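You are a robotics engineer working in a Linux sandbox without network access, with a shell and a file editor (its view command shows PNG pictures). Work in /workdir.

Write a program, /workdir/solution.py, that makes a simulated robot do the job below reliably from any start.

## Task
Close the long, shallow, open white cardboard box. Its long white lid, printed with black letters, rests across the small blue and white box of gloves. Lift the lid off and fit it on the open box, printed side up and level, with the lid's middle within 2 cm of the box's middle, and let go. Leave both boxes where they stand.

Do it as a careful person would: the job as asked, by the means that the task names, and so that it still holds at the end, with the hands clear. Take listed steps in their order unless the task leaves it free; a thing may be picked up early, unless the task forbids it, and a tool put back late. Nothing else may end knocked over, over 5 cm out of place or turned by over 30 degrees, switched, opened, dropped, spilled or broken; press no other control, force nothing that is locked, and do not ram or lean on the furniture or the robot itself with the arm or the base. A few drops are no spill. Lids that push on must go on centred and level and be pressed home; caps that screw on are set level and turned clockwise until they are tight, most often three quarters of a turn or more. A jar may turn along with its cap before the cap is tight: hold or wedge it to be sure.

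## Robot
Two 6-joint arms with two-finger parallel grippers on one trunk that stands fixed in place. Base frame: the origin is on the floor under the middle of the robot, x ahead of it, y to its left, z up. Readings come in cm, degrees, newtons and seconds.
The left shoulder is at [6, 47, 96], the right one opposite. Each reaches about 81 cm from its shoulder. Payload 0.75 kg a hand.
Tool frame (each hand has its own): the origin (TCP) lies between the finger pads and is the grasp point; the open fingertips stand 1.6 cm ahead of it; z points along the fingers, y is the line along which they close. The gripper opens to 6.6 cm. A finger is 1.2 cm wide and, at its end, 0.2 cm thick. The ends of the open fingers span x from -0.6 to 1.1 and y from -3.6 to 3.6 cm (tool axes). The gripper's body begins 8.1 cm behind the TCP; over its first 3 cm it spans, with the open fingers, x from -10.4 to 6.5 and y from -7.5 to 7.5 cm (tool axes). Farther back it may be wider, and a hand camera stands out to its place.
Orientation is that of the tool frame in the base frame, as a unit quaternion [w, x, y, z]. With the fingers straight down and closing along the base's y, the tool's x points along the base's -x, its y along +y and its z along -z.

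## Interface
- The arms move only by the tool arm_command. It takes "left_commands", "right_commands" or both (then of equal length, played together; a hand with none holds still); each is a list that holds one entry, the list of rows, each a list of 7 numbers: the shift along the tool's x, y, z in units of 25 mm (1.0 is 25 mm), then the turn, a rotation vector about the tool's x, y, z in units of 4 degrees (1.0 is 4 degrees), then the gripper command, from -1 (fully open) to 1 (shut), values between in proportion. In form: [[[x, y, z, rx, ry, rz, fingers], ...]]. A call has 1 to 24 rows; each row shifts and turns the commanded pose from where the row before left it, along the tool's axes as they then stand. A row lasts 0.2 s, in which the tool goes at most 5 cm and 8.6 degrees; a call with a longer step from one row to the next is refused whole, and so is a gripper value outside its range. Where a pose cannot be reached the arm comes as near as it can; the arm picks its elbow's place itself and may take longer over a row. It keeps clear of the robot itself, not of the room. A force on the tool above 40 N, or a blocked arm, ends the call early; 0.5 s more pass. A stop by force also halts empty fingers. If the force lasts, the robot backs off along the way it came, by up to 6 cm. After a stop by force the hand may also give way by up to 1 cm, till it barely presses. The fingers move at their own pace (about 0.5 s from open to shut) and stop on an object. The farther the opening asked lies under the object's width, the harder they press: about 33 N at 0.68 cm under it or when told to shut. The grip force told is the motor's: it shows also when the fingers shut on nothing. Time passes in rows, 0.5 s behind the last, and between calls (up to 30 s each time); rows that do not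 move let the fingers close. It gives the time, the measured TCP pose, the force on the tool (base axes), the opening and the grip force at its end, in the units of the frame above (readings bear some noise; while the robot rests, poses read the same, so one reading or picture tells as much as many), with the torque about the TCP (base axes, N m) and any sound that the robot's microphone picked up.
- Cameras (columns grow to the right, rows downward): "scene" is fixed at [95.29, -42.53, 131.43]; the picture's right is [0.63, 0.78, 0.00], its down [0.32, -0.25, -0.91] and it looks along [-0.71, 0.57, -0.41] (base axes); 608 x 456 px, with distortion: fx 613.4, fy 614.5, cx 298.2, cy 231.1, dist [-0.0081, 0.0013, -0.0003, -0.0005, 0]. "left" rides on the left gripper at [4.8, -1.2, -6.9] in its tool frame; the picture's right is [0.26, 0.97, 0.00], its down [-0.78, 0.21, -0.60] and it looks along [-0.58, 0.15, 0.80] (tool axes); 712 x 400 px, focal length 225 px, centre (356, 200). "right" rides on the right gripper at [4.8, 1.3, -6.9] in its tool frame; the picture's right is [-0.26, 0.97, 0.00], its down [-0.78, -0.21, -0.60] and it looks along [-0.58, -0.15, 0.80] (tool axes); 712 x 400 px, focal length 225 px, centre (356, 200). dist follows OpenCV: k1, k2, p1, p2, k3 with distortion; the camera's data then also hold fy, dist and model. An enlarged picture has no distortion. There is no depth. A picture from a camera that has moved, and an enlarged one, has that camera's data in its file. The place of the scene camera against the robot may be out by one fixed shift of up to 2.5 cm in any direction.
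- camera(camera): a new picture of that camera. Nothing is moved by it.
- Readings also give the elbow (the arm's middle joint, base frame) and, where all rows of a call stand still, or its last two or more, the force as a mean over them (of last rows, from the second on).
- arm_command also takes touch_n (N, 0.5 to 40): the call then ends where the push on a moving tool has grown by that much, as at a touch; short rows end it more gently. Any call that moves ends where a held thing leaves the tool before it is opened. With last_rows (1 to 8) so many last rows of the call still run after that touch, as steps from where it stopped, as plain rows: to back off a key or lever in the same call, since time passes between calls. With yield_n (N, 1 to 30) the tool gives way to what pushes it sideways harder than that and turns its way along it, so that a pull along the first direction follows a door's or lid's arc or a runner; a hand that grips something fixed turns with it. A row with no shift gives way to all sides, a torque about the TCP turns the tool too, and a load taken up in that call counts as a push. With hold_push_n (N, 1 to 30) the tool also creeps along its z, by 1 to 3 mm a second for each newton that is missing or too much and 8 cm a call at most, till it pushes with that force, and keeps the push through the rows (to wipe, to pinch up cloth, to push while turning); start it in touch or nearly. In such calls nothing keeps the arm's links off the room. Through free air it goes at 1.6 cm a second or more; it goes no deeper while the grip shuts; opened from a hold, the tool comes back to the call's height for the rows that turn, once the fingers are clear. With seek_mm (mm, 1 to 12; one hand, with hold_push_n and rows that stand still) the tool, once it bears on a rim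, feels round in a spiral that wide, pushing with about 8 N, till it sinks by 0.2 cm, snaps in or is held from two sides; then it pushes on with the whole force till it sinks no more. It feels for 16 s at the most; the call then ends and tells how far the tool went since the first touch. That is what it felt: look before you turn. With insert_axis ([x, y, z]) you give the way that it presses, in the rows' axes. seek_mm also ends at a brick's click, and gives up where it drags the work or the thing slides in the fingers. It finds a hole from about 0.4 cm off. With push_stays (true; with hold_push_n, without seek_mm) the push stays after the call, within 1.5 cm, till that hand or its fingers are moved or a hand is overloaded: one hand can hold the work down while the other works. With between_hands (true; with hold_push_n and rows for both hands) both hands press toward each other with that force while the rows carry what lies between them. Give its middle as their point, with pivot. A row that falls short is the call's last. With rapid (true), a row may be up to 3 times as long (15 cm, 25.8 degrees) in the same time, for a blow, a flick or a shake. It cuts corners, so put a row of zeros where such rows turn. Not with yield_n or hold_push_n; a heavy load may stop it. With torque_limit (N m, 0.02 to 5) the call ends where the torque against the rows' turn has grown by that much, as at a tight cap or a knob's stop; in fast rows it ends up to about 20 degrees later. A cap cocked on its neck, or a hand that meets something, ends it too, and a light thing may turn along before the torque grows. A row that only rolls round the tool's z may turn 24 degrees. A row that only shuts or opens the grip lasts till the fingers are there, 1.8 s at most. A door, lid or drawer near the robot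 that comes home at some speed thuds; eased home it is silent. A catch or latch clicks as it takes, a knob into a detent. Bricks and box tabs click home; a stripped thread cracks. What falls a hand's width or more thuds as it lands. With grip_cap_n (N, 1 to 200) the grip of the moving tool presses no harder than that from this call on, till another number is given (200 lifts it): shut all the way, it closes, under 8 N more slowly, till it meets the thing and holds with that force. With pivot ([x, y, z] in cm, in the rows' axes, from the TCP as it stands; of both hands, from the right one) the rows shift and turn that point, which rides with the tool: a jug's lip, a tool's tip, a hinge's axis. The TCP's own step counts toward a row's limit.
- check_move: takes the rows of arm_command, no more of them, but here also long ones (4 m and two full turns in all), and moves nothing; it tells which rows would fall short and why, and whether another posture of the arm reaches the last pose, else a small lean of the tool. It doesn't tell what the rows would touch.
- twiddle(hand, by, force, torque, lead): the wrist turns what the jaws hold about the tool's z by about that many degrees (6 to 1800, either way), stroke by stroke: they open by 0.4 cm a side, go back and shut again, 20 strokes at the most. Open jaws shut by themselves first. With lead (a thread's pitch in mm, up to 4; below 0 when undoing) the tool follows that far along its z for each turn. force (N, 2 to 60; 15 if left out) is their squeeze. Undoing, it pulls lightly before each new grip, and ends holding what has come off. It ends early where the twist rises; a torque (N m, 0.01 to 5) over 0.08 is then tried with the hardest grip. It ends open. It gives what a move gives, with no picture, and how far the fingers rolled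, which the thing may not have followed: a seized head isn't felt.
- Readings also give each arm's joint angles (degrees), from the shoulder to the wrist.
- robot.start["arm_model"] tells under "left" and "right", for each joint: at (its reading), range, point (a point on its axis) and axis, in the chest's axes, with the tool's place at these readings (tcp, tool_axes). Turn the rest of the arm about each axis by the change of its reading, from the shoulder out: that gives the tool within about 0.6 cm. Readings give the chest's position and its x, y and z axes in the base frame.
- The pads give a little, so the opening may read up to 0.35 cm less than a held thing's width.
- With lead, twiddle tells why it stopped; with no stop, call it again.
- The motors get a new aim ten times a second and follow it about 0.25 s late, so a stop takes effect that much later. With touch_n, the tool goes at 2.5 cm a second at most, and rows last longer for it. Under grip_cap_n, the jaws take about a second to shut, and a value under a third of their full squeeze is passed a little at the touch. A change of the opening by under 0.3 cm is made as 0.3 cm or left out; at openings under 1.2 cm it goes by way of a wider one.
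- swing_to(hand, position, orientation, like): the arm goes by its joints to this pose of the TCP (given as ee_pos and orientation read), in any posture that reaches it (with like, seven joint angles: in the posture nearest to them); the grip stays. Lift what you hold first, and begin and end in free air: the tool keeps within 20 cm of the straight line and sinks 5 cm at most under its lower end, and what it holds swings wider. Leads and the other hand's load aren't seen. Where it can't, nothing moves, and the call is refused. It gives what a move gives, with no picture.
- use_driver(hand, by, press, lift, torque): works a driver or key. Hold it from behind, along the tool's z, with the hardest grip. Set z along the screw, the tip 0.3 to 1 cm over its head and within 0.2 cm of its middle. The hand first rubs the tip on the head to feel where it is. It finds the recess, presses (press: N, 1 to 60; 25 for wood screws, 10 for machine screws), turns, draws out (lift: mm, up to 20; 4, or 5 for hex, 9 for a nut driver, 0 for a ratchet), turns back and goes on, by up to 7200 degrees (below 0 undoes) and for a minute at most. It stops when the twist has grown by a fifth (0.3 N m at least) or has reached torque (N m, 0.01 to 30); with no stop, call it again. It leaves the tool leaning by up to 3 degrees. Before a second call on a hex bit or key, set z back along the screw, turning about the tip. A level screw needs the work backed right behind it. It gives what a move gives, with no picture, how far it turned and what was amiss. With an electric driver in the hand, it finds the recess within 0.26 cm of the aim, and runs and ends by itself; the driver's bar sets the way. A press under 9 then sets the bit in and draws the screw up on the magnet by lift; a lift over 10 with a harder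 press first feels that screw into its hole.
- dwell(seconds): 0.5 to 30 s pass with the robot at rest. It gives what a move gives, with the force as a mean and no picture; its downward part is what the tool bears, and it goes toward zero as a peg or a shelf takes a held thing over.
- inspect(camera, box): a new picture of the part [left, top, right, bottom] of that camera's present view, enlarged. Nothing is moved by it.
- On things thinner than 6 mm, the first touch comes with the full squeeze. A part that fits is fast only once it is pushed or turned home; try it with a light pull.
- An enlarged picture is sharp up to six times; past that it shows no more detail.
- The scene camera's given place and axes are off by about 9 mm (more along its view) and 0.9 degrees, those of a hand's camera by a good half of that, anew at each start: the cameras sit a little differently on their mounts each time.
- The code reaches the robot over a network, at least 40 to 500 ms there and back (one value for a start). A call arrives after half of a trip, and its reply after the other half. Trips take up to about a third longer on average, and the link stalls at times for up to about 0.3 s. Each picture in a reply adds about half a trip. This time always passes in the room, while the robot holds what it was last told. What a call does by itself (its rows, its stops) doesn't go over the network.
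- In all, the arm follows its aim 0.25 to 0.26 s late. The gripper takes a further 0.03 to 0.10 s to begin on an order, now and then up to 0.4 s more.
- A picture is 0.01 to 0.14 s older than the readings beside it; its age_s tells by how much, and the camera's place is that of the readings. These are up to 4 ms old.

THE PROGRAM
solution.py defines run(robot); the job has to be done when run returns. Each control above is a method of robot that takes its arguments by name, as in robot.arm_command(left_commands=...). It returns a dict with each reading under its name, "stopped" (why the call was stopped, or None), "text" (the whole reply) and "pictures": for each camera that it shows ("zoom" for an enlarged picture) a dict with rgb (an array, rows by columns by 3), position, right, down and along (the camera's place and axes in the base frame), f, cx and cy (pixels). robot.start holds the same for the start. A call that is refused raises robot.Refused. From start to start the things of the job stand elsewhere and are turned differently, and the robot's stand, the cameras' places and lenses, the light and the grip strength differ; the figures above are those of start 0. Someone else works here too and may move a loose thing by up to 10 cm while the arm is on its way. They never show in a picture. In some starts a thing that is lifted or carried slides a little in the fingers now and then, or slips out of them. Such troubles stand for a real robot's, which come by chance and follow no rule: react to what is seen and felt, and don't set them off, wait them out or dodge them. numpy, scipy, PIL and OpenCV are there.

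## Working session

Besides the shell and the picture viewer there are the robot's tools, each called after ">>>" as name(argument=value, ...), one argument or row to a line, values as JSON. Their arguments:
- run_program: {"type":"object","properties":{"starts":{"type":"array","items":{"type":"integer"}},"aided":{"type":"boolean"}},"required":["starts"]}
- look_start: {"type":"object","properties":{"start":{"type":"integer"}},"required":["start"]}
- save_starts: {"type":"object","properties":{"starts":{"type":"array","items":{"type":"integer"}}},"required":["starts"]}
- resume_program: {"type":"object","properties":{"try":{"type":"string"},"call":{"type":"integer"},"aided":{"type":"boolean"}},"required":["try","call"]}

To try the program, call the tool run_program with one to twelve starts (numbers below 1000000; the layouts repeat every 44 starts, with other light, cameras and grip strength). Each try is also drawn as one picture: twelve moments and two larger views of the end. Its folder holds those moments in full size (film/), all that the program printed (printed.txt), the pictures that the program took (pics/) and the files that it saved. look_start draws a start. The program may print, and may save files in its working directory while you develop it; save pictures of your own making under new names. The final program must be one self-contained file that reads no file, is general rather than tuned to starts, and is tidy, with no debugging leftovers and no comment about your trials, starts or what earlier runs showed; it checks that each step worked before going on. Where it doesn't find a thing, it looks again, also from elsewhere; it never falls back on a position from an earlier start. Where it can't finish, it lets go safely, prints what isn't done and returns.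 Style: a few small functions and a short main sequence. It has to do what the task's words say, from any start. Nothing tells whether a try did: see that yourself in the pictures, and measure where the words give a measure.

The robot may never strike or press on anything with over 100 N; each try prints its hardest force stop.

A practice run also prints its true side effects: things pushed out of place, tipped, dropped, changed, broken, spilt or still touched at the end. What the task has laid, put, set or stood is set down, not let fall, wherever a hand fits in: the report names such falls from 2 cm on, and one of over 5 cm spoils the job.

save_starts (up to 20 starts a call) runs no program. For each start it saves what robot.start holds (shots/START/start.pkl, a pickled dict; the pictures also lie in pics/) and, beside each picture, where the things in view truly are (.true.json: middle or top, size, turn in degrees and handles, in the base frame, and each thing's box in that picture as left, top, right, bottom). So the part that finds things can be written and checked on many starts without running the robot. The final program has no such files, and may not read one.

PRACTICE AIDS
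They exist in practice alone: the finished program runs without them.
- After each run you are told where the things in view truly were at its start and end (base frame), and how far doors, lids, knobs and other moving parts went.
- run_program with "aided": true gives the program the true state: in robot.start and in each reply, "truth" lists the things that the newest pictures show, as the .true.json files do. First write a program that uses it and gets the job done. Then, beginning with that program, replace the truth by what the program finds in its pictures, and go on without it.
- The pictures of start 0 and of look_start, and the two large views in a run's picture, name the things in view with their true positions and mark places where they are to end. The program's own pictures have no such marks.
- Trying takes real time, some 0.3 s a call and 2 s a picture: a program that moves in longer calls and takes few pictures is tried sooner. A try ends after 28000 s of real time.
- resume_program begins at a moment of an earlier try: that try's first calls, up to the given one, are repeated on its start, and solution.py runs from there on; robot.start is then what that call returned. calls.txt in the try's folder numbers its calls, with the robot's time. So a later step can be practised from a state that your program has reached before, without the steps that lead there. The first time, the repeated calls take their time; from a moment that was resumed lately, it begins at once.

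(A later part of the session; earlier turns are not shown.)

```bash
cd /workdir; sed -n 660,1000p dev/main.py; cat dev/hooks.py
```

```text
        arm.mount_error, arm.mount_match = arm.mount_error @ inv(view.pose) @ arm.pose @ inv(seen) @ view.pose, match


def sight(arm, lid, spreads):
    """The lid as this hand's own camera sees it."""
    for cm in spreads:
        view = arm.look(around(lid, LID, 2 * cm))
        seen = find_lid(view, lid, cm, 0.75)
        if seen is not None:
            return seen
    raise Trouble("the lid is not where it was")


def closer_look(arm, lid):
    """The lid from nearby, where it may be cut off so that only its end wall tells."""
    view = arm.look(around(lid, LID, 2))
    seen = find_lid(view, lid, 0.7, 0.75)
    seen = find_wall(view, lid) if seen is None else seen
    return sight(arm, lid, (1.5,)) if seen is None else seen


def take(arm, lid, hold, joints):
    """Steer the open fingers round the lid's end by sight, and pinch it. Gives the lid's pose."""
    first = viewpoint(lid, hold, 1)
    arm.swing(frame([0, 0, 2]) @ first, joints)
    arm.open_to(OPENING)
    calibrate(arm, arm.look())
    lid = sight(arm, lid, (2, 3.5))
    arm.move(viewpoint(lid, hold, 0.4), step=2, tries=2)
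    lid = closer_look(arm, lid)
    arm.move(viewpoint(lid, hold, 0), tries=3)
    if arm.mount_match < 0.85:
        calibrate(arm, arm.look())
    for _ in range(4):
        seen = find_wall(arm.look(), lid)
        lid = lid if seen is None else seen
        if norm((lid @ pinch(hold) - arm.pose)[:3, 3]) < 0.3:
            break
        arm.move(lid @ pinch(hold), step=1, tries=3)
    arm.open_to(0)
    note("state", tag="pinched", arm=arm)  # DEV
    if not arm.holding:
        raise Trouble("the fingers missed the lid")
    return lid


def back_off(arm):
    """Open the fingers, draw them out and raise the hand."""
    with contextlib.suppress(Trouble, arm.robot.Refused):
        arm.open_to(OPENING)
        if arm.pose[2, 3] < 107:
            arm.move(arm.pose @ frame([0, 0, -5]))
    with contextlib.suppress(Trouble, arm.robot.Refused):
        arm.rise(116)


@contextlib.contextmanager
def going_on(*arms):
    """If a step fails, say so, let go, get these hands clear and go on."""
    try:
        yield
    except (Trouble, arms[0].robot.Refused) as trouble:
        print("Trouble:", trouble)
        note("trouble", text=str(trouble))  # DEV
        for arm in arms:
            back_off(arm)


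def park(arm):
    """Bring the hand home; where the joints find no way, it first goes part of the way in a straight line."""
    home = frame([20, 28 * SIDE[arm.name], 120], [0, 170, 0])
    for _ in range(3):
        with contextlib.suppress(arm.robot.Refused):
            arm.swing(home, postures(arm.name, [home])[0][0])
            return arm.open_to(0)
        arm.move(frame(8 * unit((home - arm.pose)[:3, 3])) @ arm.pose, step=3)


def raised(lid):
    return frame([0, 0, 4]) @ lid @ frame(turn=[0, -3, 0])


def set_back(arm, lid, hold):
    """Set the held lid down on the glove box and let go."""
    arm.move(raised(lid) @ pinch(hold), step=2)
    arm.move(lid @ pinch(hold), step=0.7, tries=2)
    note("state", tag="set back", arm=arm)  # DEV
    back_off(arm)
    note("state", tag="left", arm=arm)  # DEV


def pick(arms, lid, box, missed):
    """Pinch the lid in a way that suits putting it on. Gives the plan and the lid's pose as the holding hand saw it."""
    for _ in range(3):
        way = plan(lid, box, missed)
        note("plan", name=way.hand, tag=(way.hold, way.swivel), lid=way.lid, box=way.box)  # DEV
        holder = arms[way.hand]
        if abs(arms[OTHER[way.hand]].pose[1, 3]) < 22 or arms[OTHER[way.hand]].pose[2, 3] < 118:
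            park(arms[OTHER[way.hand]])
        missed.append((way.hand, way.hold))
        seen = take(holder, way.lid, way.hold, way.joints)
        if not way.swivel:
            return way, seen
        for share in (0, 0.3, 0.6):
            holder.move(raised(swivelled(seen, way.swivel * share)) @ pinch(way.hold))
        set_back(holder, swivelled(seen, way.swivel), way.hold)
        lid = swivelled(way.lid, way.swivel)
        missed.pop()
    raise Trouble("there is no room to put the lid on")


class Carrier:
    """The hand that holds the lid, steered by what the watcher sees."""

    def __init__(self, arm, hold, watcher):
        self.arm, self.hold, self.watcher = arm, hold, watcher
        self.in_hand = inv(pinch(hold))

    @property
    def lid(self):
        """The lid's pose in the box's frame."""
        return inv(self.watcher.box) @ self.arm.pose @ self.in_hand

    def steer(self, goal, within=0.5, tries=1, step=1.0):
        """Bring the lid to a pose in the box's frame."""
        arm, grasp = self.arm, pinch(self.hold)
        for _ in range(tries):
            arm.move(arm.displaced(self.watcher.box @ self.lid @ grasp, self.watcher.box @ goal @ grasp), step)
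            seen = self.watcher.search(arm.pose @ self.in_hand)
            if seen is None or not arm.holding:
                raise Trouble("the lid is not where the hand should have it")
            self.in_hand = inv(arm.pose) @ seen
            note("steer", carrier=self, goal=goal)  # DEV
            if gap(self.lid, goal) < within:
                break


def hook(carrier, low):
    """Dip one far corner of the lid beside the box's, then sweep it down against that corner, so that the other one
    clears the rim too. The lid keeps its slant and direction all the way, as the joints lag when they turn back."""
    carrier.steer(beside_box(low), 2.0, 3, step=2)
    carrier.steer(over_box(low, 1.0, 1.2, 4.0, pitch=2), 1.0, 3)
    if not carrier.watcher.box_stands(carrier.arm.pose @ carrier.in_hand):
        return False
    carrier.steer(over_box(low, 1.2, 1.2, 2.0), 0.7, 3)
    carrier.steer(over_box(low, 0.9, 0.9, 0.5), 0.5, 3)
    carrier.steer(over_box(low, 0.6, 0.4, -0.4), 0.6, 2)
    carrier.steer(over_box(low, -0.1, -0.9, -2.0), step=0.6)
    carrier.steer(over_box(low, -0.3, -0.9, -2.2, 7.5, 0))
    return apply(carrier.lid, corners(LID, -LID[2]))[[0, 3], 2].max() < -0.9


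def let_down(carrier):
    """Rest the lid's near end on the lower finger, then draw that out, ever steeper, until the wall slides off it."""
    arm, watcher, foot = carrier.arm, carrier.watcher, [-LID[0] / 2, carrier.hold[0], -LID[2]]
    back, axis = -watcher.box[:3, 0], unit(np.cross([0, 0, 1], arm.pose[:3, 2]))
    rise = 2.3 - apply(carrier.lid, foot)[2] + (OPENING - arm.width) / 2
    arm.open_to(4.5)
    arm.move(frame([0, 0, rise]) @ arm.pose, tries=3)
    arm.open_to(OPENING)
    lid = watcher.search(watcher.box @ over_box(0, -0.3, 0, -3, 8.5, 0))
    rise = 0 if lid is None else 2.3 - apply(inv(watcher.box) @ lid, foot)[2]
    note("state", tag="opened %.1f" % rise, arm=arm)  # DEV
    start = frame([0, 0, rise]) @ arm.pose
    tip = apply(start, [0, -carrier.hold[2] * OPENING / 2, 0])
    slope = -np.degrees(np.arcsin(start[2, 2]))
    for degrees, cm in ((slope, 0), (22, 0.6), (32, 1.5), (45, 2.6), (45, 4.5)):
        arm.move(frame(cm * back) @ turned_about(tip, (degrees - slope) * axis) @ start, tries=2)
        note("state", tag="tilt", arm=arm)  # DEV


def squarest(arm, way, lid):
    """The hold for the squeeze: as nearly along the lid as the arm has room for."""
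    _, skew, camera_side = way.hold
    for share in (0, 0.25, 0.5, 0.75, 1):
        hold = (0, share * skew, camera_side)
        path = [viewpoint(lid, hold, 0.7), lid @ straddle(hold), lid @ straddle(hold) @ frame([0, 0, -4])]
        joints, margin = postures(arm.name, [arm.pose] + path)
        if margin > 8 and np.abs(joints[0] - arm.joints).max() < 45 and not crowding(path, way.lid, way.box):
            break
    note("squarest", hold=hold, margin=margin)  # DEV
    return hold


def squeeze_home(arm, lid, hold):
    """Back the box's wall with one finger while the other draws the lid against it, so that its raised end drops.
    Tells whether the fingers felt it give."""
    pose = straddle(hold)
    arm.move(viewpoint(lid, hold, 0.7), step=2)
    arm.swing(frame([0, 0, 1]) @ viewpoint(lid, hold, 0.7), arm.joints)
    lid = sight(arm, lid, (1.2, 2, 3))
    arm.move(lid @ frame([-2, 0, 1.2]) @ pose, tries=2)
    view = arm.look()
    closer = [seen for seen in (find_lid(view, lid, 0.8, 0.7), find_wall(view, lid)) if seen is not None] or [lid]
    lid = frame(apply(np.array(closer), NEAR_END).mean(0) - apply(lid, NEAR_END)) @ lid
    arm.move(lid @ frame([-0.3, 0, 0.6]) @ pose, step=0.7, tries=2)
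    note("state", tag="before", arm=arm)  # DEV
    arm.move(lid @ frame([-0.3, 0, -0.25]) @ pose, step=0.5)
    note("state", tag="touch", arm=arm)  # DEV
    arm.open_to(4.3, force=8)
    note("state", tag="closed", arm=arm)  # DEV
    tips = apply(arm.pose, [0, 0, FINGERTIP])
    arm.play([frame(-share * lid[:3, 0]) @ turned_about(tips, -share * (12 - abs(hold[1]) / 15) * lid[:3, 1]) @ arm.aim
              for share in np.linspace(0, 1, 36)])
    note("state", tag="rock", arm=arm)  # DEV
    gave = arm.width < 4.5
    arm.open_to(OPENING)
    for lift, back in ((0.4, 1), (0.3, 3)):
        arm.move(frame([0, 0, lift]) @ arm.pose @ frame([0, 0, -back]), step=1, tries=2)
    note("state", tag="away", arm=arm)  # DEV
    return gave


def lay_on(arms, way, lid):
    """Carry the pinched lid over and lay it on the box, far end hooked; if that fails, it goes back on the glove box.
    Gives the watcher, and the box's pose as the holding hand reckons it."""
    holder = arms[way.hand]
    watcher = Watcher(arms[OTHER[way.hand]], way.box, way.low)
    carrier = Carrier(holder, way.hold, watcher)
    try:
        holder.move(raised(lid) @ pinch(way.hold), tries=2)
        note("state", tag="lifted", arm=holder)  # DEV
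        if holder.width < LID[2] - 0.4:
            raise Trouble("the lid has slid in the fingers")
        for _ in range(3):
            if hook(carrier, way.low):
                break
            carrier.steer(over_box(way.low, 0.5, 0.5, 4.0, pitch=2))
            carrier.steer(beside_box(way.low))
            holder.move(raised(lid) @ pinch(way.hold), step=2)
            watcher.find_box()
        else:
            raise Trouble("the lid's far end would not go over the box")
    except Trouble:
        if holder.holding:
            holder.rise(104)
            set_back(holder, lid, way.hold)
        raise
    box = frame((holder.pose - watcher.box @ carrier.lid @ pinch(way.hold))[:3, 3]) @ watcher.box
    with going_on(holder):
        let_down(carrier)
    return watcher, box


def seat(arm, way, watcher, box):
    """Work the lid's raised end down until the watcher sees all four corners home. box is its pose for this hand."""
    guesses = [AJAR, frame([0, 0, CARD])]
    for squeezes_left in range(6, -1, -1):
        seen = next((lid for lid in (watcher.search(watcher.box @ guess) for guess in guesses) if lid is not None), None)
        if seen is None:
            back_off(arm)
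            continue
        lid = inv(watcher.box) @ seen
        note("end", rel=lid)  # DEV
        if apply(lid, corners(LID))[:, 2].max() < 1.4:
            return norm(lid[:2, 3]) < 5
        if not squeezes_left or norm(lid[:2, 3]) > 3.8:
            break
        guesses = [lid, frame([*lid[:2, 3], CARD], turn_of(lid) * [0, 0, 1])]
        with going_on(arm):
            if squeeze_home(arm, box @ lid, squarest(arm, way, box @ lid)):
                guesses.reverse()
    return False


LID_LOOKOUTS = (("right", (38, -38, 133), (48, -5)), ("right", (36, -22, 133), (48, 6)),
                ("right", (20, -14, 136), (54, -10)), ("left", (24, 20, 133), (50, 5)))
BOX_LOOKOUTS = (("right", (42, -12, 130), (48, 25)), ("right", (30, -4, 133), (50, 30)),
                ("left", (24, 34, 133), (52, 24)), ("right", (36, -30, 133), (48, 0)))


def run(robot):
    note("start", robot=robot)  # DEV
    arms, missed, closed = {name: Arm(robot, name) for name in SIDE}, [], False
    for arm in arms.values():
        calibrate(arm, View(robot.start["pictures"][arm.name], arm.mount_error))
        with going_on(arm):
            arm.move(frame([min(0, 27 - arm.pose[0, 3]), 0, 10]) @ arm.pose, step=4)
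    for _ in range(4):
        with going_on(*arms.values()):
            for arm in sorted(arms.values(), key=lambda arm: -arm.pose[2, 3]):
                park(arm)
            box = survey(arms, BOX, RIM_Z, BOX_LOOKOUTS)
            way, lid = pick(arms, survey(arms, LID, LID_Z, LID_LOOKOUTS), box, missed)
            closed = seat(arms[way.hand], way, *lay_on(arms, way, lid))
            back_off(arms[way.hand])
            break
    if not closed:
        print("Not done: the lid is not seated on the box.")

import pickle
np.set_printoptions(precision=2, suppress=True, linewidth=200)
D = dict(n=0, truth={}, log=None, calls=0)
def say(*a):
    print(*a, file=D['log'], flush=True)
def tpose(name):
    t = D['truth'].get(name)
    if not t: return None
    return frame(np.array(t['centre']) + [0, 0, t['size'][2] / 2], [0, 0, t['yaw']])
def tstr():
    return ' '.join((f"L{t['centre']} y{t['yaw']:.0f} t{t['tilt']} z{t['foot_top_z']}" if n[-3:] == 'lid' else f"B{t['centre'][:2]} y{t['yaw']:.1f}").replace(', ', ' ') for n, t in D['truth'].items() if n.startswith('chart'))
def pstr(T):
    y, p, r = Rot.from_matrix(T[:3, :3]).as_euler('ZYX', degrees=True)
    return f'{T[:3,3]} ypr {y:.1f} {p:.1f} {r:.1f}'
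def save(view, items, tag):
    im = view.picture['rgb'][:, :, ::-1].copy()
    for edges, pose, col in items:
        if pose is None: continue
        if isinstance(edges, np.ndarray): edges = carton_edges(edges, apply(inv(pose), view.eye))
        for a, b, s in edges:
            ok = apply(inv(view.pose) @ pose, np.linspace(a, b, 40))[:, 2] > 1
            if ok.sum() > 1:
                p = np.clip(view.project(pose, np.linspace(a, b, 40)[ok]), -5000, 5000)
                cv2.line(im, tuple((p[0] * 16).astype(int).tolist()), tuple((p[-1] * 16).astype(int).tolist()), col, 1, cv2.LINE_AA, 4)
    cv2.imwrite(f"d{D['n']:02d}_{tag}.jpg", im)
    pickle.dump(dict(pic=view.picture, pose=view.pose, items=items, truth=dict(D['truth'])), open(f"d{D['n']:02d}_{tag}.pkl", 'wb'))
def note(what, **k):
    if what == 'start':
        D['log'] = open('log.txt', 'w'); D['truth'] = {t['name']: t for t in k['robot'].start.get('truth', [])}; say(tstr())
    elif what == 'look':
        D['n'] += 1; D['truth'].update({t['name']: t for t in k['reply'].get('truth', [])})
    elif what == 'find':
        size, pose, view = k['size'], k['pose'], k['view']; name = 'lid' if size is LID else 'box'
        say(f"{D['n']} find {name} m{k['match']:.2f} sat{(view.grey>253).mean():.2f}", '' if pose is None else pstr(pose), '' if pose is None or D.get('exp') is None else f"off {apply(inv(D['exp'])@pose,NEAR_END)-NEAR_END}"); D['exp'] = None
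        save(view, [(size, pose, (0, 0, 255))], name)
    elif what == 'call':
        a = k['arm']; D.setdefault('rec', []).append(dict(name=a.name, rows=k['rows'], pose=a.pose, q=a.reply[a.name + '_joint angles'], t=a.reply['time_s'], stopped=a.reply['stopped'], f=a.reply[a.name + '_contact_force']))
        pickle.dump(D['rec'], open('rec.pkl', 'wb'))
    elif what == 'moved':
        D.setdefault('mv', []).append((k['shift'], *(k['arm'].pose - k['goal'])[:3, 3], norm(turn_of(inv(k['goal']) @ k['arm'].pose)), k['arm'].reply['time_s'])); np.save('mv.npy', D['mv'])
    elif what == 'expect':
        D['exp'] = k['pose']
    elif what == 'see':
        save(k['view'], [(LID, k['lid'], (0, 0, 255)), (BOX, k['box'], (0, 200, 0))], 'lid')
    elif what == 'fingers':
        say(f"{D['n']} fingers m{k['match']:.2f}", pstr(inv(k['arm'].pose) @ k['seen']))
        save(k['view'], [(finger_edges(k['arm'].width), k['seen'], (0, 0, 255))], 'fing')
    elif what == 'near':
        say(f"{D['n']} near m{k['match']:.2f} v{k['in_view']:.2f} off", pstr(k['off']))
        save(k['view'], [(LID, k['pose'], (0, 0, 255))], 'near')
    elif what == 'state':
        a = k['arm']; D['truth'].update({t['name']: t for t in a.reply.get('truth', [])})
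        say(k['tag'], a.reply['time_s'], a.pose[:3, 3], f"s{np.degrees(np.arcsin(-a.pose[2,2])):.0f}", 'w', a.width, a.reply[a.name + '_finger_force'], tstr())
    elif what == 'steer':
        c = k['carrier']; rel = c.lid
        F = apply(rel, corners(LID, -LID[2])); say('  steer far', F[[0, 3]].mean(0) - [17.9, 0, 0], 'near', F[[1, 2]].mean(0) + [17.9, 0, 0], pstr(rel).split('ypr')[1], f"gap {gap(rel, k['goal']):.2f} w {c.arm.width} bite {(inv(c.in_hand)[0,3]+17.9+1.6):.1f}", tstr())
    elif what == 'plan':
        say('plan', k['name'], k['tag'], pstr(k['lid']), pstr(k['box']))
    elif what == 'end':
        say('end', pstr(k['rel']), tstr())
    else:
        say(what, *(f'{a}={pstr(v) if getattr(v, "shape", 0) == (4, 4) else v}' for a, v in k.items()))
```

>>> run_program(
  starts=[157,201,176,179,182,185,188,191,194,197,204,207],
  aided=true,
)

```text
start 157: the program ran to its end; ended at 179 s after 114 calls; force stops 0; side effects: none; picture: runs/049_start157/film.png
truly, at the start (base frame, cm): chart paper box lid middle [44.0, 0.4, 98.2], turned 0.0 degrees; chart paper box middle [35.8, 31.3, 91.6], turned 164.0 degrees; centrifuge speed knob middle [48.1, -46.0, 93.2], turned to 0.0 degrees (shut 0.0, open 270.0); centrifuge power button middle [48.7, -51.4, 92.6], slid to -0.0 (shut 0.0, open 0.2); centrifuge lid middle [62.9, -43.0, 107.6], turned to -0.0 degrees (shut 0.0, open 100.0); centrifuge middle [63.2, -43.0, 98.0], turned -90.0 degrees; steel bath lid middle [46.5, 61.0, 120.7], turned -90.0 degrees; box of nitrile gloves middle [44.0, 0.4, 93.3], turned -90.0 degrees; warming bath return hose middle [57.3, 48.0, 128.3]
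truly, at the end (base frame, cm): chart paper box lid middle [36.0, 31.5, 91.9], turned -15.0 degrees; chart paper box middle [36.0, 31.6, 91.6], turned 165.0 degrees; box of nitrile gloves middle [44.0, 0.4, 93.3], turned -90.0 degrees
truly, parts that move: centrifuge speed knob turns from 0 (shut) to 270 (open) degrees: 0 at the start, 0 to 0 on the way, 0 at the end; centrifuge power button slides from 0 (shut) to 2 (open) mm: -0 at the start, -0 to -0 on the way, -0 at the end; centrifuge lid turns from 0 (shut) to 100 (open) degrees: -0 at the start, -0 to -0 on the way, -0 at the end

start 201: the program ran to its end; ended at 195 s after 134 calls; force stops 0; side effects: none; picture: runs/049_start201/film.png
truly, at the start (base frame, cm): chart paper box lid middle [44.0, 0.4, 98.2], turned 0.0 degrees; chart paper box middle [35.8, 31.3, 91.6], turned 164.0 degrees; centrifuge speed knob middle [48.1, -46.0, 93.2], turned to 0.0 degrees (shut 0.0, open 270.0); centrifuge power button middle [48.7, -51.4, 92.6], slid to -0.0 (shut 0.0, open 0.2); centrifuge lid middle [62.9, -43.0, 107.6], turned to -0.0 degrees (shut 0.0, open 100.0); centrifuge middle [63.2, -43.0, 98.0], turned -90.0 degrees; box of nitrile gloves middle [44.0, 0.4, 93.3], turned -90.0 degrees; warming bath return hose middle [57.3, 48.0, 128.3]; steel bath lid middle [46.5, 61.0, 120.7], turned -90.0 degrees
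truly, at the end (base frame, cm): chart paper box lid middle [35.4, 31.7, 91.9], turned -14.0 degrees; chart paper box middle [35.4, 31.8, 91.6], turned 166.0 degrees; box of nitrile gloves middle [44.0, 0.4, 93.3], turned -90.0 degrees
truly, parts that move: centrifuge speed knob turns from 0 (shut) to 270 (open) degrees: 0 at the start, 0 to 0 on the way, 0 at the end; centrifuge power button slides from 0 (shut) to 2 (open) mm: -0 at the start, -0 to -0 on the way, -0 at the end; centrifuge lid turns from 0 (shut) to 100 (open) degrees: -0 at the start, -0 to -0 on the way, -0 at the end

start 176: the program ran to its end; ended at 139 s after 86 calls; force stops 0; side effects: none; picture: runs/049_start176/film.png
truly, at the start (base frame, cm): chart paper box lid middle [54.0, -5.1, 98.2], turned 0.0 degrees; chart paper box middle [44.8, 19.5, 91.6], turned -170.0 degrees; box of nitrile gloves middle [54.0, -5.1, 93.3], turned -90.0 degrees
truly, at the end (base frame, cm): chart paper box lid middle [44.0, 19.7, 91.9], turned 11.0 degrees; chart paper box middle [43.9, 19.6, 91.6], turned -169.0 degrees; box of nitrile gloves middle [54.0, -5.1, 93.3], turned -90.0 degrees
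truly, parts that move: centrifuge lid turns from 0 (shut) to 100 (open) degrees: -0 at the start, -0 to -0 on the way, -0 at the end; centrifuge power button slides from 0 (shut) to 2 (open) mm: -0 at the start, -0 to -0 on the way, -0 at the end

start 179: the program ran to its end; ended at 159 s after 88 calls; force stops 0; side effects: none; picture: runs/049_start179/film.png
truly, at the start (base frame, cm): chart paper box lid middle [44.3, -13.0, 98.2], turned 0.0 degrees; chart paper box middle [52.2, 20.0, 91.6], turned 28.0 degrees; box of nitrile gloves middle [44.3, -13.0, 93.3], turned -90.0 degrees; centrifuge lid middle [67.9, -48.0, 107.6], turned to -0.0 degrees (shut 0.0, open 100.0); centrifuge middle [68.2, -48.0, 98.0], turned -90.0 degrees
truly, at the end (base frame, cm): chart paper box lid middle [52.4, 20.4, 91.9], turned 30.0 degrees; chart paper box middle [52.3, 20.3, 91.6], turned 30.0 degrees; box of nitrile gloves middle [44.3, -13.0, 93.3], turned -90.0 degrees
truly, parts that move: centrifuge lid turns from 0 (shut) to 100 (open) degrees: -0 at the start, -0 to -0 on the way, -0 at the end; centrifuge speed knob turns from 0 (shut) to 270 (open) degrees: 0 at the start, 0 to 0 on the way, 0 at the end

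start 182: the program ran to its end; ended at 147 s after 89 calls; force stops 0; side effects: none; picture: runs/049_start182/film.png
truly, at the start (base frame, cm): chart paper box lid middle [49.0, -13.7, 98.2], turned 0.0 degrees; chart paper box middle [44.0, 12.2, 91.6], turned -159.0 degrees; centrifuge power button middle [53.7, -66.4, 92.6], slid to -0.0 (shut 0.0, open 0.2); centrifuge speed knob middle [53.1, -61.0, 93.2], turned to 0.0 degrees (shut 0.0, open 270.0); centrifuge lid middle [67.9, -58.0, 107.6], turned to -0.0 degrees (shut 0.0, open 100.0); box of nitrile gloves middle [49.0, -13.7, 93.3], turned -90.0 degrees; centrifuge middle [68.2, -58.0, 98.0], turned -90.0 degrees; steel bath lid middle [51.5, 46.0, 120.7], turned -90.0 degrees; warming bath return hose middle [62.3, 33.0, 128.3]
truly, at the end (base frame, cm): chart paper box lid middle [43.5, 12.2, 91.9], turned 22.0 degrees; chart paper box middle [43.4, 12.2, 91.6], turned -158.0 degrees; steel bath lid middle [51.5, 46.0, 120.7], turned -90.0 degrees; warming bath return hose middle [62.3, 33.0, 128.3]; box of nitrile gloves middle [49.0, -13.7, 93.3], turned -90.0 degrees
truly, parts that move: centrifuge power button slides from 0 (shut) to 2 (open) mm: -0 at the start, -0 to -0 on the way, -0 at the end; centrifuge speed knob turns from 0 (shut) to 270 (open) degrees: 0 at the start, 0 to 0 on the way, 0 at the end; centrifuge lid turns from 0 (shut) to 100 (open) degrees: -0 at the start, -0 to -0 on the way, -0 at the end

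start 185: the program ran to its end; ended at 178 s after 122 calls; force stops 0; side effects: none; picture: runs/049_start185/film.png
truly, at the start (base frame, cm): chart paper box lid middle [50.6, -13.0, 98.2], turned 0.0 degrees; chart paper box middle [54.6, 21.8, 91.6], turned -31.0 degrees; box of nitrile gloves middle [50.6, -13.0, 93.3], turned -90.0 degrees; centrifuge lid middle [72.9, -48.0, 107.6], turned to -0.0 degrees (shut 0.0, open 100.0)
truly, at the end (base frame, cm): chart paper box lid middle [54.9, 21.9, 91.9], turned -30.0 degrees; chart paper box middle [54.8, 21.8, 91.6], turned -30.0 degrees; box of nitrile gloves middle [50.6, -13.0, 93.3], turned -90.0 degrees; steel bath lid middle [56.5, 56.0, 120.7], turned -90.0 degrees; warming bath return hose middle [67.3, 43.0, 128.3]
truly, parts that move: centrifuge lid turns from 0 (shut) to 100 (open) degrees: -0 at the start, -0 to -0 on the way, -0 at the end; centrifuge speed knob turns from 0 (shut) to 270 (open) degrees: 0 at the start, 0 to 0 on the way, 0 at the end; centrifuge power button slides from 0 (shut) to 2 (open) mm: -0 at the start, -0 to -0 on the way, -0 at the end

start 188: the program ran to its end; ended at 200 s after 117 calls; force stops 0; side effects: none; picture: runs/049_start188/film.png
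truly, at the start (base frame, cm): chart paper box lid middle [51.4, -8.0, 98.2], turned 0.0 degrees; chart paper box middle [38.6, 23.7, 91.6], turned -6.0 degrees; centrifuge speed knob middle [48.1, -46.0, 93.2], turned to 0.0 degrees (shut 0.0, open 270.0); centrifuge lid middle [62.9, -43.0, 107.6], turned to -0.0 degrees (shut 0.0, open 100.0); centrifuge middle [63.2, -43.0, 98.0], turned -90.0 degrees; warming bath return hose middle [57.3, 48.0, 128.3]; box of nitrile gloves middle [51.4, -8.0, 93.3], turned -90.0 degrees; steel bath lid middle [46.5, 61.0, 120.7], turned -90.0 degrees
truly, at the end (base frame, cm): chart paper box lid middle [37.8, 24.0, 91.9], turned -4.0 degrees; chart paper box middle [37.7, 24.1, 91.6], turned -4.0 degrees; box of nitrile gloves middle [51.4, -8.0, 93.3], turned -90.0 degrees
truly, parts that move: centrifuge speed knob turns from 0 (shut) to 270 (open) degrees: 0 at the start, 0 to 0 on the way, 0 at the end; centrifuge lid turns from 0 (shut) to 100 (open) degrees: -0 at the start, -0 to -0 on the way, -0 at the end

start 191: the program ran to its end; ended at 230 s after 126 calls; force stops 0; side effects: none; picture: runs/049_start191/film.png
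truly, at the start (base frame, cm): chart paper box lid middle [42.1, -18.0, 98.2], turned 0.0 degrees; chart paper box middle [53.6, 6.0, 91.6], turned -18.0 degrees; box of nitrile gloves middle [42.1, -18.0, 93.3], turned -90.0 degrees
truly, at the end (base frame, cm): chart paper box lid middle [53.9, 6.4, 91.9], turned -15.0 degrees; chart paper box middle [53.8, 6.4, 91.6], turned -15.0 degrees; box of nitrile gloves middle [42.1, -18.0, 93.3], turned -90.0 degrees; warming bath return hose middle [62.3, 38.0, 128.3]; steel bath lid middle [51.5, 51.0, 120.7], turned -90.0 degrees
truly, parts that move: centrifuge lid turns from 0 (shut) to 100 (open) degrees: -0 at the start, -0 to -0 on the way, -0 at the end

start 194: the program ran to its end; ended at 148 s after 97 calls; force stops 0; side effects: none; picture: runs/049_start194/film.png
truly, at the start (base frame, cm): chart paper box lid middle [49.0, -20.8, 98.2], turned 0.0 degrees; chart paper box middle [46.0, 15.5, 91.6], turned 80.0 degrees; box of nitrile gloves middle [49.0, -20.8, 93.3], turned -90.0 degrees; centrifuge lid middle [67.9, -48.0, 107.6], turned to -0.0 degrees (shut 0.0, open 100.0)
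truly, at the end (base frame, cm): chart paper box lid middle [46.0, 15.4, 91.9], turned 81.0 degrees; chart paper box middle [45.9, 15.3, 91.6], turned 81.0 degrees; box of nitrile gloves middle [49.0, -20.8, 93.3], turned -90.0 degrees; warming bath return hose middle [62.3, 43.0, 128.3]; steel bath lid middle [51.5, 56.0, 120.7], turned -90.0 degrees
truly, parts that move: centrifuge lid turns from 0 (shut) to 100 (open) degrees: -0 at the start, -0 to -0 on the way, -0 at the end; centrifuge speed knob turns from 0 (shut) to 270 (open) degrees: 0 at the start, 0 to 0 on the way, 0 at the end; centrifuge power button slides from 0 (shut) to 2 (open) mm: -0 at the start, -0 to -0 on the way, -0 at the end

start 197: the program ran to its end; ended at 226 s after 122 calls; force stops 0; side effects: none; picture: runs/049_start197/film.png
truly, at the start (base frame, cm): chart paper box lid middle [49.0, -10.3, 98.2], turned 0.0 degrees; chart paper box middle [60.9, 16.4, 91.6], turned 11.0 degrees; centrifuge power button middle [53.7, -61.4, 92.6], slid to -0.0 (shut 0.0, open 0.2); box of nitrile gloves middle [49.0, -10.3, 93.3], turned -90.0 degrees; centrifuge lid middle [67.9, -53.0, 107.6], turned to -0.0 degrees (shut 0.0, open 100.0); centrifuge middle [68.2, -53.0, 98.0], turned -90.0 degrees
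truly, at the end (base frame, cm): chart paper box lid middle [59.7, 16.8, 91.9], turned 13.0 degrees; chart paper box middle [59.6, 16.8, 91.6], turned 13.0 degrees; box of nitrile gloves middle [49.0, -10.3, 93.3], turned -90.0 degrees; warming bath cord middle [84.2, 16.7, 114.8]; steel bath lid middle [51.5, 51.0, 120.7], turned -90.0 degrees
truly, parts that move: centrifuge power button slides from 0 (shut) to 2 (open) mm: -0 at the start, -0 to -0 on the way, -0 at the end; centrifuge lid turns from 0 (shut) to 100 (open) degrees: -0 at the start, -0 to -0 on the way, -0 at the end

start 204: the program ran to its end; ended at 256 s after 170 calls; force stops 0; side effects: none; picture: runs/049_start204/film.png
truly, at the start (base frame, cm): chart paper box lid middle [64.9, -18.0, 98.2], turned 0.0 degrees; chart paper box middle [62.7, 13.4, 91.6], turned -28.0 degrees; centrifuge power button middle [58.7, -61.4, 92.6], slid to -0.0 (shut 0.0, open 0.2)
truly, at the end (base frame, cm): chart paper box lid middle [62.1, 15.4, 91.9], turned -25.0 degrees; chart paper box middle [62.0, 15.4, 91.6], turned -26.0 degrees; steel bath lid middle [56.5, 51.0, 120.7], turned -90.0 degrees; warming bath return hose middle [67.3, 38.0, 128.3]; box of nitrile gloves middle [64.9, -18.0, 93.3], turned -90.0 degrees
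truly, parts that move: centrifuge power button slides from 0 (shut) to 2 (open) mm: -0 at the start, -0 to -0 on the way, -0 at the end; centrifuge lid turns from 0 (shut) to 100 (open) degrees: -0 at the start, -0 to -0 on the way, -0 at the end

start 207: the program ran to its end; ended at 162 s after 111 calls; force stops 0; side effects: none; picture: runs/049_start207/film.png
truly, at the start (base frame, cm): chart paper box lid middle [44.0, 6.5, 98.2], turned 0.0 degrees; chart paper box middle [54.4, 31.3, 91.6], turned -178.0 degrees; centrifuge speed knob middle [48.1, -46.0, 93.2], turned to 0.0 degrees (shut 0.0, open 270.0); centrifuge power button middle [48.7, -51.4, 92.6], slid to -0.0 (shut 0.0, open 0.2); centrifuge lid middle [62.9, -43.0, 107.6], turned to -0.0 degrees (shut 0.0, open 100.0); box of nitrile gloves middle [44.0, 6.5, 93.3], turned -90.0 degrees; steel bath lid middle [46.5, 61.0, 120.7], turned -90.0 degrees; centrifuge middle [63.2, -43.0, 98.0], turned -90.0 degrees
truly, at the end (base frame, cm): chart paper box lid middle [54.8, 29.9, 91.9], turned 5.0 degrees; chart paper box middle [54.7, 30.0, 91.6], turned -175.0 degrees; box of nitrile gloves middle [44.0, 6.5, 93.3], turned -90.0 degrees; steel bath lid middle [46.5, 61.0, 120.7], turned -90.0 degrees; warming bath cord middle [79.2, 26.7, 114.8]
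truly, parts that move: centrifuge speed knob turns from 0 (shut) to 270 (open) degrees: 0 at the start, 0 to 0 on the way, 0 at the end; centrifuge power button slides from 0 (shut) to 2 (open) mm: -0 at the start, -0 to -0 on the way, -0 at the end; centrifuge lid turns from 0 (shut) to 100 (open) degrees: -0 at the start, -0 to -0 on the way, -0 at the end
```

>>> run_program(
  starts=[177,180,183,186,189,192,195,198,200,203,205,206],
  aided=false,
)

```text
start 177: the program ran to its end; ended at 157 s after 96 calls; force stops 0; side effects: none; picture: runs/050_start177/film.png
truly, at the start (base frame, cm): chart paper box lid middle [49.0, -12.0, 98.2], turned 0.0 degrees; chart paper box middle [45.3, 19.5, 91.6], turned 13.0 degrees; centrifuge power button middle [53.7, -61.4, 92.6], slid to -0.0 (shut 0.0, open 0.2); centrifuge speed knob middle [53.0, -56.0, 93.2], turned to 0.0 degrees (shut 0.0, open 270.0); box of nitrile gloves middle [49.0, -12.0, 93.3], turned -90.0 degrees; centrifuge lid middle [67.9, -53.0, 107.6], turned to -0.0 degrees (shut 0.0, open 100.0); centrifuge middle [68.2, -53.0, 98.0], turned -90.0 degrees
truly, at the end (base frame, cm): chart paper box lid middle [45.0, 19.2, 91.9], turned 14.0 degrees; chart paper box middle [44.9, 19.3, 91.6], turned 14.0 degrees; box of nitrile gloves middle [49.0, -12.0, 93.3], turned -90.0 degrees
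truly, parts that move: centrifuge power button slides from 0 (shut) to 2 (open) mm: -0 at the start, -0 to -0 on the way, -0 at the end; centrifuge speed knob turns from 0 (shut) to 270 (open) degrees: 0 at the start, 0 to 0 on the way, 0 at the end; centrifuge lid turns from 0 (shut) to 100 (open) degrees: -0 at the start, -0 to -0 on the way, -0 at the end

start 180: the simulator could not run this start; take another

start 183: the program ran to its end; ended at 180 s after 95 calls; force stops 0; side effects: none; picture: runs/050_start183/film.png
truly, at the start (base frame, cm): chart paper box lid middle [59.2, -3.0, 98.2], turned 0.0 degrees; chart paper box middle [51.9, 26.8, 91.6], turned 6.0 degrees; centrifuge power button middle [53.7, -46.4, 92.6], slid to -0.0 (shut 0.0, open 0.2); centrifuge speed knob middle [53.0, -41.0, 93.2], turned to 0.0 degrees (shut 0.0, open 270.0); centrifuge lid middle [67.9, -38.0, 107.6], turned to -0.0 degrees (shut 0.0, open 100.0); centrifuge middle [68.2, -38.0, 98.0], turned -90.0 degrees; box of nitrile gloves middle [59.2, -3.0, 93.3], turned -90.0 degrees
truly, at the end (base frame, cm): chart paper box lid middle [52.3, 26.8, 91.9], turned 8.0 degrees; chart paper box middle [52.2, 26.8, 91.6], turned 8.0 degrees; box of nitrile gloves middle [59.2, -3.0, 93.3], turned -90.0 degrees
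truly, parts that move: centrifuge power button slides from 0 (shut) to 2 (open) mm: -0 at the start, -0 to -0 on the way, -0 at the end; centrifuge speed knob turns from 0 (shut) to 270 (open) degrees: 0 at the start, 0 to 0 on the way, 0 at the end; centrifuge lid turns from 0 (shut) to 100 (open) degrees: -0 at the start, -0 to -0 on the way, -0 at the end

start 186: the program ran to its end; ended at 199 s after 110 calls; force stops 0; side effects: none; picture: runs/050_start186/film.png
truly, at the start (base frame, cm): chart paper box lid middle [49.0, -16.3, 98.2], turned 0.0 degrees; chart paper box middle [50.3, 14.6, 91.6], turned -26.0 degrees; box of nitrile gloves middle [49.0, -16.3, 93.3], turned -90.0 degrees; centrifuge lid middle [67.9, -48.0, 107.6], turned to -0.0 degrees (shut 0.0, open 100.0)
truly, at the end (base frame, cm): chart paper box lid middle [49.6, 15.7, 91.9], turned -24.0 degrees; chart paper box middle [49.5, 15.8, 91.6], turned -24.0 degrees; box of nitrile gloves middle [49.0, -16.3, 93.3], turned -90.0 degrees; steel bath lid middle [51.5, 56.0, 120.7], turned -90.0 degrees; warming bath return hose middle [62.3, 43.0, 128.3]
truly, parts that move: centrifuge lid turns from 0 (shut) to 100 (open) degrees: -0 at the start, -0 to -0 on the way, -0 at the end

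start 189: the program ran to its end; ended at 182 s after 110 calls; force stops 0; side effects: none; picture: runs/050_start189/film.png
truly, at the start (base frame, cm): chart paper box lid middle [49.0, -7.2, 98.2], turned 0.0 degrees; chart paper box middle [50.0, 17.5, 91.6], turned -21.0 degrees; centrifuge power button middle [53.7, -56.4, 92.6], slid to -0.0 (shut 0.0, open 0.2); centrifuge speed knob middle [53.0, -51.0, 93.2], turned to 0.0 degrees (shut 0.0, open 270.0); box of nitrile gloves middle [49.0, -7.2, 93.3], turned -90.0 degrees; centrifuge lid middle [67.9, -48.0, 107.6], turned to -0.0 degrees (shut 0.0, open 100.0); centrifuge middle [68.2, -48.0, 98.0], turned -90.0 degrees
truly, at the end (base frame, cm): chart paper box lid middle [49.0, 18.1, 91.9], turned -19.0 degrees; chart paper box middle [49.1, 18.1, 91.6], turned -19.0 degrees; box of nitrile gloves middle [49.0, -7.2, 93.3], turned -90.0 degrees
truly, parts that move: centrifuge power button slides from 0 (shut) to 2 (open) mm: -0 at the start, -0 to -0 on the way, -0 at the end; centrifuge speed knob turns from 0 (shut) to 270 (open) degrees: 0 at the start, 0 to 0 on the way, 0 at the end; centrifuge lid turns from 0 (shut) to 100 (open) degrees: -0 at the start, -0 to -0 on the way, -0 at the end

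start 192: the program ran to its end; ended at 198 s after 116 calls; force stops 0; side effects: none; picture: runs/050_start192/film.png
truly, at the start (base frame, cm): chart paper box lid middle [49.0, -4.5, 98.2], turned 0.0 degrees; chart paper box middle [46.9, 22.5, 91.6], turned 168.0 degrees; centrifuge power button middle [53.7, -56.4, 92.6], slid to -0.0 (shut 0.0, open 0.2); box of nitrile gloves middle [49.0, -4.5, 93.3], turned -90.0 degrees; centrifuge lid middle [67.9, -48.0, 107.6], turned to -0.0 degrees (shut 0.0, open 100.0); centrifuge middle [68.2, -48.0, 98.0], turned -90.0 degrees; warming bath return hose middle [62.3, 43.0, 128.3]; steel bath lid middle [51.5, 56.0, 120.7], turned -90.0 degrees
truly, at the end (base frame, cm): chart paper box lid middle [46.1, 23.0, 91.9], turned -10.0 degrees; chart paper box middle [46.1, 23.1, 91.6], turned 170.0 degrees; box of nitrile gloves middle [49.0, -4.5, 93.3], turned -90.0 degrees; steel bath lid middle [51.5, 56.0, 120.7], turned -90.0 degrees
truly, parts that move: centrifuge power button slides from 0 (shut) to 2 (open) mm: -0 at the start, -0 to -0 on the way, -0 at the end; centrifuge lid turns from 0 (shut) to 100 (open) degrees: -0 at the start, -0 to -0 on the way, -0 at the end; centrifuge speed knob turns from 0 (shut) to 270 (open) degrees: 0 at the start, 0 to 0 on the way, 0 at the end

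start 195: the program ran to its end; ended at 183 s after 127 calls; force stops 0; side effects: none; picture: runs/050_start195/film.png
truly, at the start (base frame, cm): chart paper box lid middle [63.2, -18.0, 98.2], turned 0.0 degrees; chart paper box middle [57.3, 10.2, 91.6], turned 157.0 degrees; centrifuge power button middle [53.7, -61.4, 92.6], slid to -0.0 (shut 0.0, open 0.2); centrifuge speed knob middle [53.0, -56.0, 93.2], turned to 0.0 degrees (shut 0.0, open 270.0)
truly, at the end (base frame, cm): chart paper box lid middle [57.2, 11.0, 91.9], turned -21.0 degrees; chart paper box middle [57.1, 11.0, 91.6], turned 159.0 degrees; box of nitrile gloves middle [63.2, -18.0, 93.3], turned -90.0 degrees; warming bath return hose middle [62.3, 38.0, 128.3]; steel bath lid middle [51.5, 51.0, 120.7], turned -90.0 degrees; warming bath cord middle [84.2, 16.7, 114.8]
truly, parts that move: centrifuge power button slides from 0 (shut) to 2 (open) mm: -0 at the start, -0 to -0 on the way, -0 at the end; centrifuge speed knob turns from 0 (shut) to 270 (open) degrees: 0 at the start, 0 to 0 on the way, 0 at the end; centrifuge lid turns from 0 (shut) to 100 (open) degrees: -0 at the start, -0 to -0 on the way, -0 at the end

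start 198: the program ran to its end; ended at 211 s after 126 calls; force stops 0; side effects: none; picture: runs/050_start198/film.png
truly, at the start (base frame, cm): chart paper box lid middle [56.9, -13.0, 98.2], turned 0.0 degrees; chart paper box middle [47.2, 14.0, 91.6], turned -26.0 degrees; centrifuge power button middle [53.7, -56.4, 92.6], slid to -0.0 (shut 0.0, open 0.2); centrifuge speed knob middle [53.0, -51.0, 93.2], turned to 0.0 degrees (shut 0.0, open 270.0); box of nitrile gloves middle [56.9, -13.0, 93.3], turned -90.0 degrees; centrifuge lid middle [67.9, -48.0, 107.6], turned to -0.0 degrees (shut 0.0, open 100.0); centrifuge middle [68.2, -48.0, 98.0], turned -90.0 degrees
truly, at the end (base frame, cm): chart paper box lid middle [46.3, 14.4, 91.9], turned -22.0 degrees; chart paper box middle [46.2, 14.4, 91.6], turned -22.0 degrees; box of nitrile gloves middle [56.9, -13.0, 93.3], turned -90.0 degrees
truly, parts that move: centrifuge power button slides from 0 (shut) to 2 (open) mm: -0 at the start, -0 to -0 on the way, -0 at the end; centrifuge speed knob turns from 0 (shut) to 270 (open) degrees: 0 at the start, 0 to 0 on the way, 0 at the end; centrifuge lid turns from 0 (shut) to 100 (open) degrees: -0 at the start, -0 to -0 on the way, -0 at the end

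start 200: the program ran to its end; ended at 195 s after 114 calls; force stops 0; side effects: none; picture: runs/050_start200/film.png
truly, at the start (base frame, cm): chart paper box lid middle [54.0, -4.8, 98.2], turned 0.0 degrees; chart paper box middle [49.9, 24.4, 91.6], turned 13.0 degrees; box of nitrile gloves middle [54.0, -4.8, 93.3], turned -90.0 degrees; steel bath lid middle [56.5, 56.0, 120.7], turned -90.0 degrees
truly, at the end (base frame, cm): chart paper box lid middle [49.4, 23.9, 91.9], turned 14.0 degrees; chart paper box middle [49.3, 24.0, 91.6], turned 14.0 degrees; box of nitrile gloves middle [54.0, -4.8, 93.3], turned -90.0 degrees
truly, parts that move: centrifuge speed knob turns from 0 (shut) to 270 (open) degrees: 0 at the start, 0 to 0 on the way, 0 at the end; centrifuge power button slides from 0 (shut) to 2 (open) mm: -0 at the start, -0 to -0 on the way, -0 at the end; centrifuge lid turns from 0 (shut) to 100 (open) degrees: -0 at the start, -0 to -0 on the way, -0 at the end

start 203: the program ran to its end; ended at 152 s after 96 calls; force stops 0; side effects: none; picture: runs/050_start203/film.png
truly, at the start (base frame, cm): chart paper box lid middle [54.0, -1.8, 98.2], turned 0.0 degrees; chart paper box middle [49.8, 17.6, 91.6], turned 178.0 degrees; box of nitrile gloves middle [54.0, -1.8, 93.3], turned -90.0 degrees; centrifuge lid middle [72.9, -48.0, 107.6], turned to -0.0 degrees (shut 0.0, open 100.0); centrifuge middle [73.2, -48.0, 98.0], turned -90.0 degrees
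truly, at the end (base frame, cm): chart paper box lid middle [49.3, 18.0, 91.9], turned 0.0 degrees; chart paper box middle [49.2, 18.0, 91.6], turned 180.0 degrees; box of nitrile gloves middle [54.0, -1.8, 93.3], turned -90.0 degrees
truly, parts that move: centrifuge lid turns from 0 (shut) to 100 (open) degrees: -0 at the start, -0 to -0 on the way, -0 at the end

start 205: the program ran to its end; ended at 226 s after 147 calls; force stops 0; side effects: none; picture: runs/050_start205/film.png
truly, at the start (base frame, cm): chart paper box lid middle [54.0, -9.7, 98.2], turned 0.0 degrees; chart paper box middle [58.6, 16.2, 91.6], turned -178.0 degrees; centrifuge power button middle [58.7, -61.4, 92.6], slid to -0.0 (shut 0.0, open 0.2); box of nitrile gloves middle [54.0, -9.7, 93.3], turned -90.0 degrees; steel bath lid middle [56.5, 51.0, 120.7], turned -90.0 degrees; centrifuge lid middle [72.9, -53.0, 107.6], turned to -0.0 degrees (shut 0.0, open 100.0); centrifuge middle [73.2, -53.0, 98.0], turned -90.0 degrees; warming bath return hose middle [67.3, 38.0, 128.3]
truly, at the end (base frame, cm): chart paper box lid middle [57.1, 17.0, 91.9], turned 4.0 degrees; chart paper box middle [57.0, 17.0, 91.6], turned -176.0 degrees; box of nitrile gloves middle [54.0, -9.7, 93.3], turned -90.0 degrees; steel bath lid middle [56.5, 51.0, 120.7], turned -90.0 degrees; warming bath return hose middle [67.3, 38.0, 128.3]
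truly, parts that move: centrifuge power button slides from 0 (shut) to 2 (open) mm: -0 at the start, -0 to -0 on the way, -0 at the end; centrifuge lid turns from 0 (shut) to 100 (open) degrees: -0 at the start, -0 to -0 on the way, -0 at the end; centrifuge speed knob turns from 0 (shut) to 270 (open) degrees: 0 at the start, 0 to 0 on the way, 0 at the end

start 206: the program ran to its end; ended at 193 s after 124 calls; force stops 0; side effects: none; picture: runs/050_start206/film.png
truly, at the start (base frame, cm): chart paper box lid middle [34.3, -13.0, 98.2], turned 0.0 degrees; chart paper box middle [39.5, 24.3, 91.6], turned 5.0 degrees; box of nitrile gloves middle [34.3, -13.0, 93.3], turned -90.0 degrees
truly, at the end (base frame, cm): chart paper box lid middle [38.5, 24.1, 91.9], turned 7.0 degrees; chart paper box middle [38.4, 24.1, 91.6], turned 7.0 degrees; box of nitrile gloves middle [34.3, -13.0, 93.3], turned -90.0 degrees
truly, parts that move: centrifuge speed knob turns from 0 (shut) to 270 (open) degrees: 0 at the start, 0 to 0 on the way, 0 at the end; centrifuge lid turns from 0 (shut) to 100 (open) degrees: -0 at the start, -0 to -0 on the way, -0 at the end; centrifuge power button slides from 0 (shut) to 2 (open) mm: -0 at the start, -0 to -0 on the way, -0 at the end
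```

```bash
cd /workdir; ls runs | grep -E 'start(180|144)'; ls runs/050_start180 2>/dev/null | head; for d in runs/049_* runs/050_*; do n=$(grep -c '^before' $d/log.txt); t=$(grep '^trouble' $d/log.txt | cut -c1-100 | tr '\n' ';'); echo "$d squeezes=$n plans=$(grep -c '^plan' $d/log.txt) $(grep '^plan' $d/log.txt | tail -1 | cut -c1-32) $t"; done; cat runs/050_start205/printed.txt
```

```text
runs/049_start157 squeezes=1 plans=2 plan left ((0, 45, 1), 0) [45.48 
runs/049_start176 squeezes=1 plans=1 plan left ((0, -15, -1), 0) [53. 
runs/049_start179 squeezes=1 plans=1 plan left ((0, -45, -1), 0) [ 44 
runs/049_start182 squeezes=1 plans=1 plan right ((0, 15, 1), 0) [ 48. 
runs/049_start185 squeezes=1 plans=2 plan left ((-3, 45, 1), 0) [ 51. 
runs/049_start188 squeezes=1 plans=2 plan left ((0, 15, 1), 0) [50.57 
runs/049_start191 squeezes=1 plans=2 plan left ((0, 15, 1), 0) [ 43.5 
runs/049_start194 squeezes=1 plans=1 plan right ((0, -45, -1), 0) [ 4 
runs/049_start197 squeezes=1 plans=2 plan left ((0, 0, -1), 0) [ 49.3 
runs/049_start201 squeezes=1 plans=2 plan left ((0, 45, 1), 0) [45.58 
runs/049_start204 squeezes=1 plans=2 plan left ((-3, 15, 1), 0) [ 65. 
runs/049_start207 squeezes=2 plans=1 plan left ((0, 15, 1), 0) [ 45.7 
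runs/050_start177 squeezes=1 plans=1 plan left ((0, -30, -1), 0) [ 50 
runs/050_start183 squeezes=1 plans=1 plan left ((0, -15, -1), 0) [ 58 
runs/050_start186 squeezes=1 plans=2 plan left ((0, 15, 1), 0) [ 48.7 
runs/050_start189 squeezes=1 plans=2 plan left ((0, 15, 1), 0) [47.34 
runs/050_start192 squeezes=1 plans=2 plan left ((0, 15, 1), 0) [50.39 
runs/050_start195 squeezes=1 plans=2 plan left ((-3, 15, 1), 0) [ 65. 
runs/050_start198 squeezes=1 plans=2 plan left ((0, 0, 1), 0) [ 55.14 
runs/050_start200 squeezes=2 plans=1 plan left ((0, -15, -1), 0) [52. 
runs/050_start203 squeezes=1 plans=1 plan left ((0, -15, -1), 0) [ 52 
runs/050_start205 squeezes=1 plans=2 plan left ((0, 0, 1), 0) [53.52  
runs/050_start206 squeezes=1 plans=2 plan left ((0, 0, 1), 0) [ 34.05 
```

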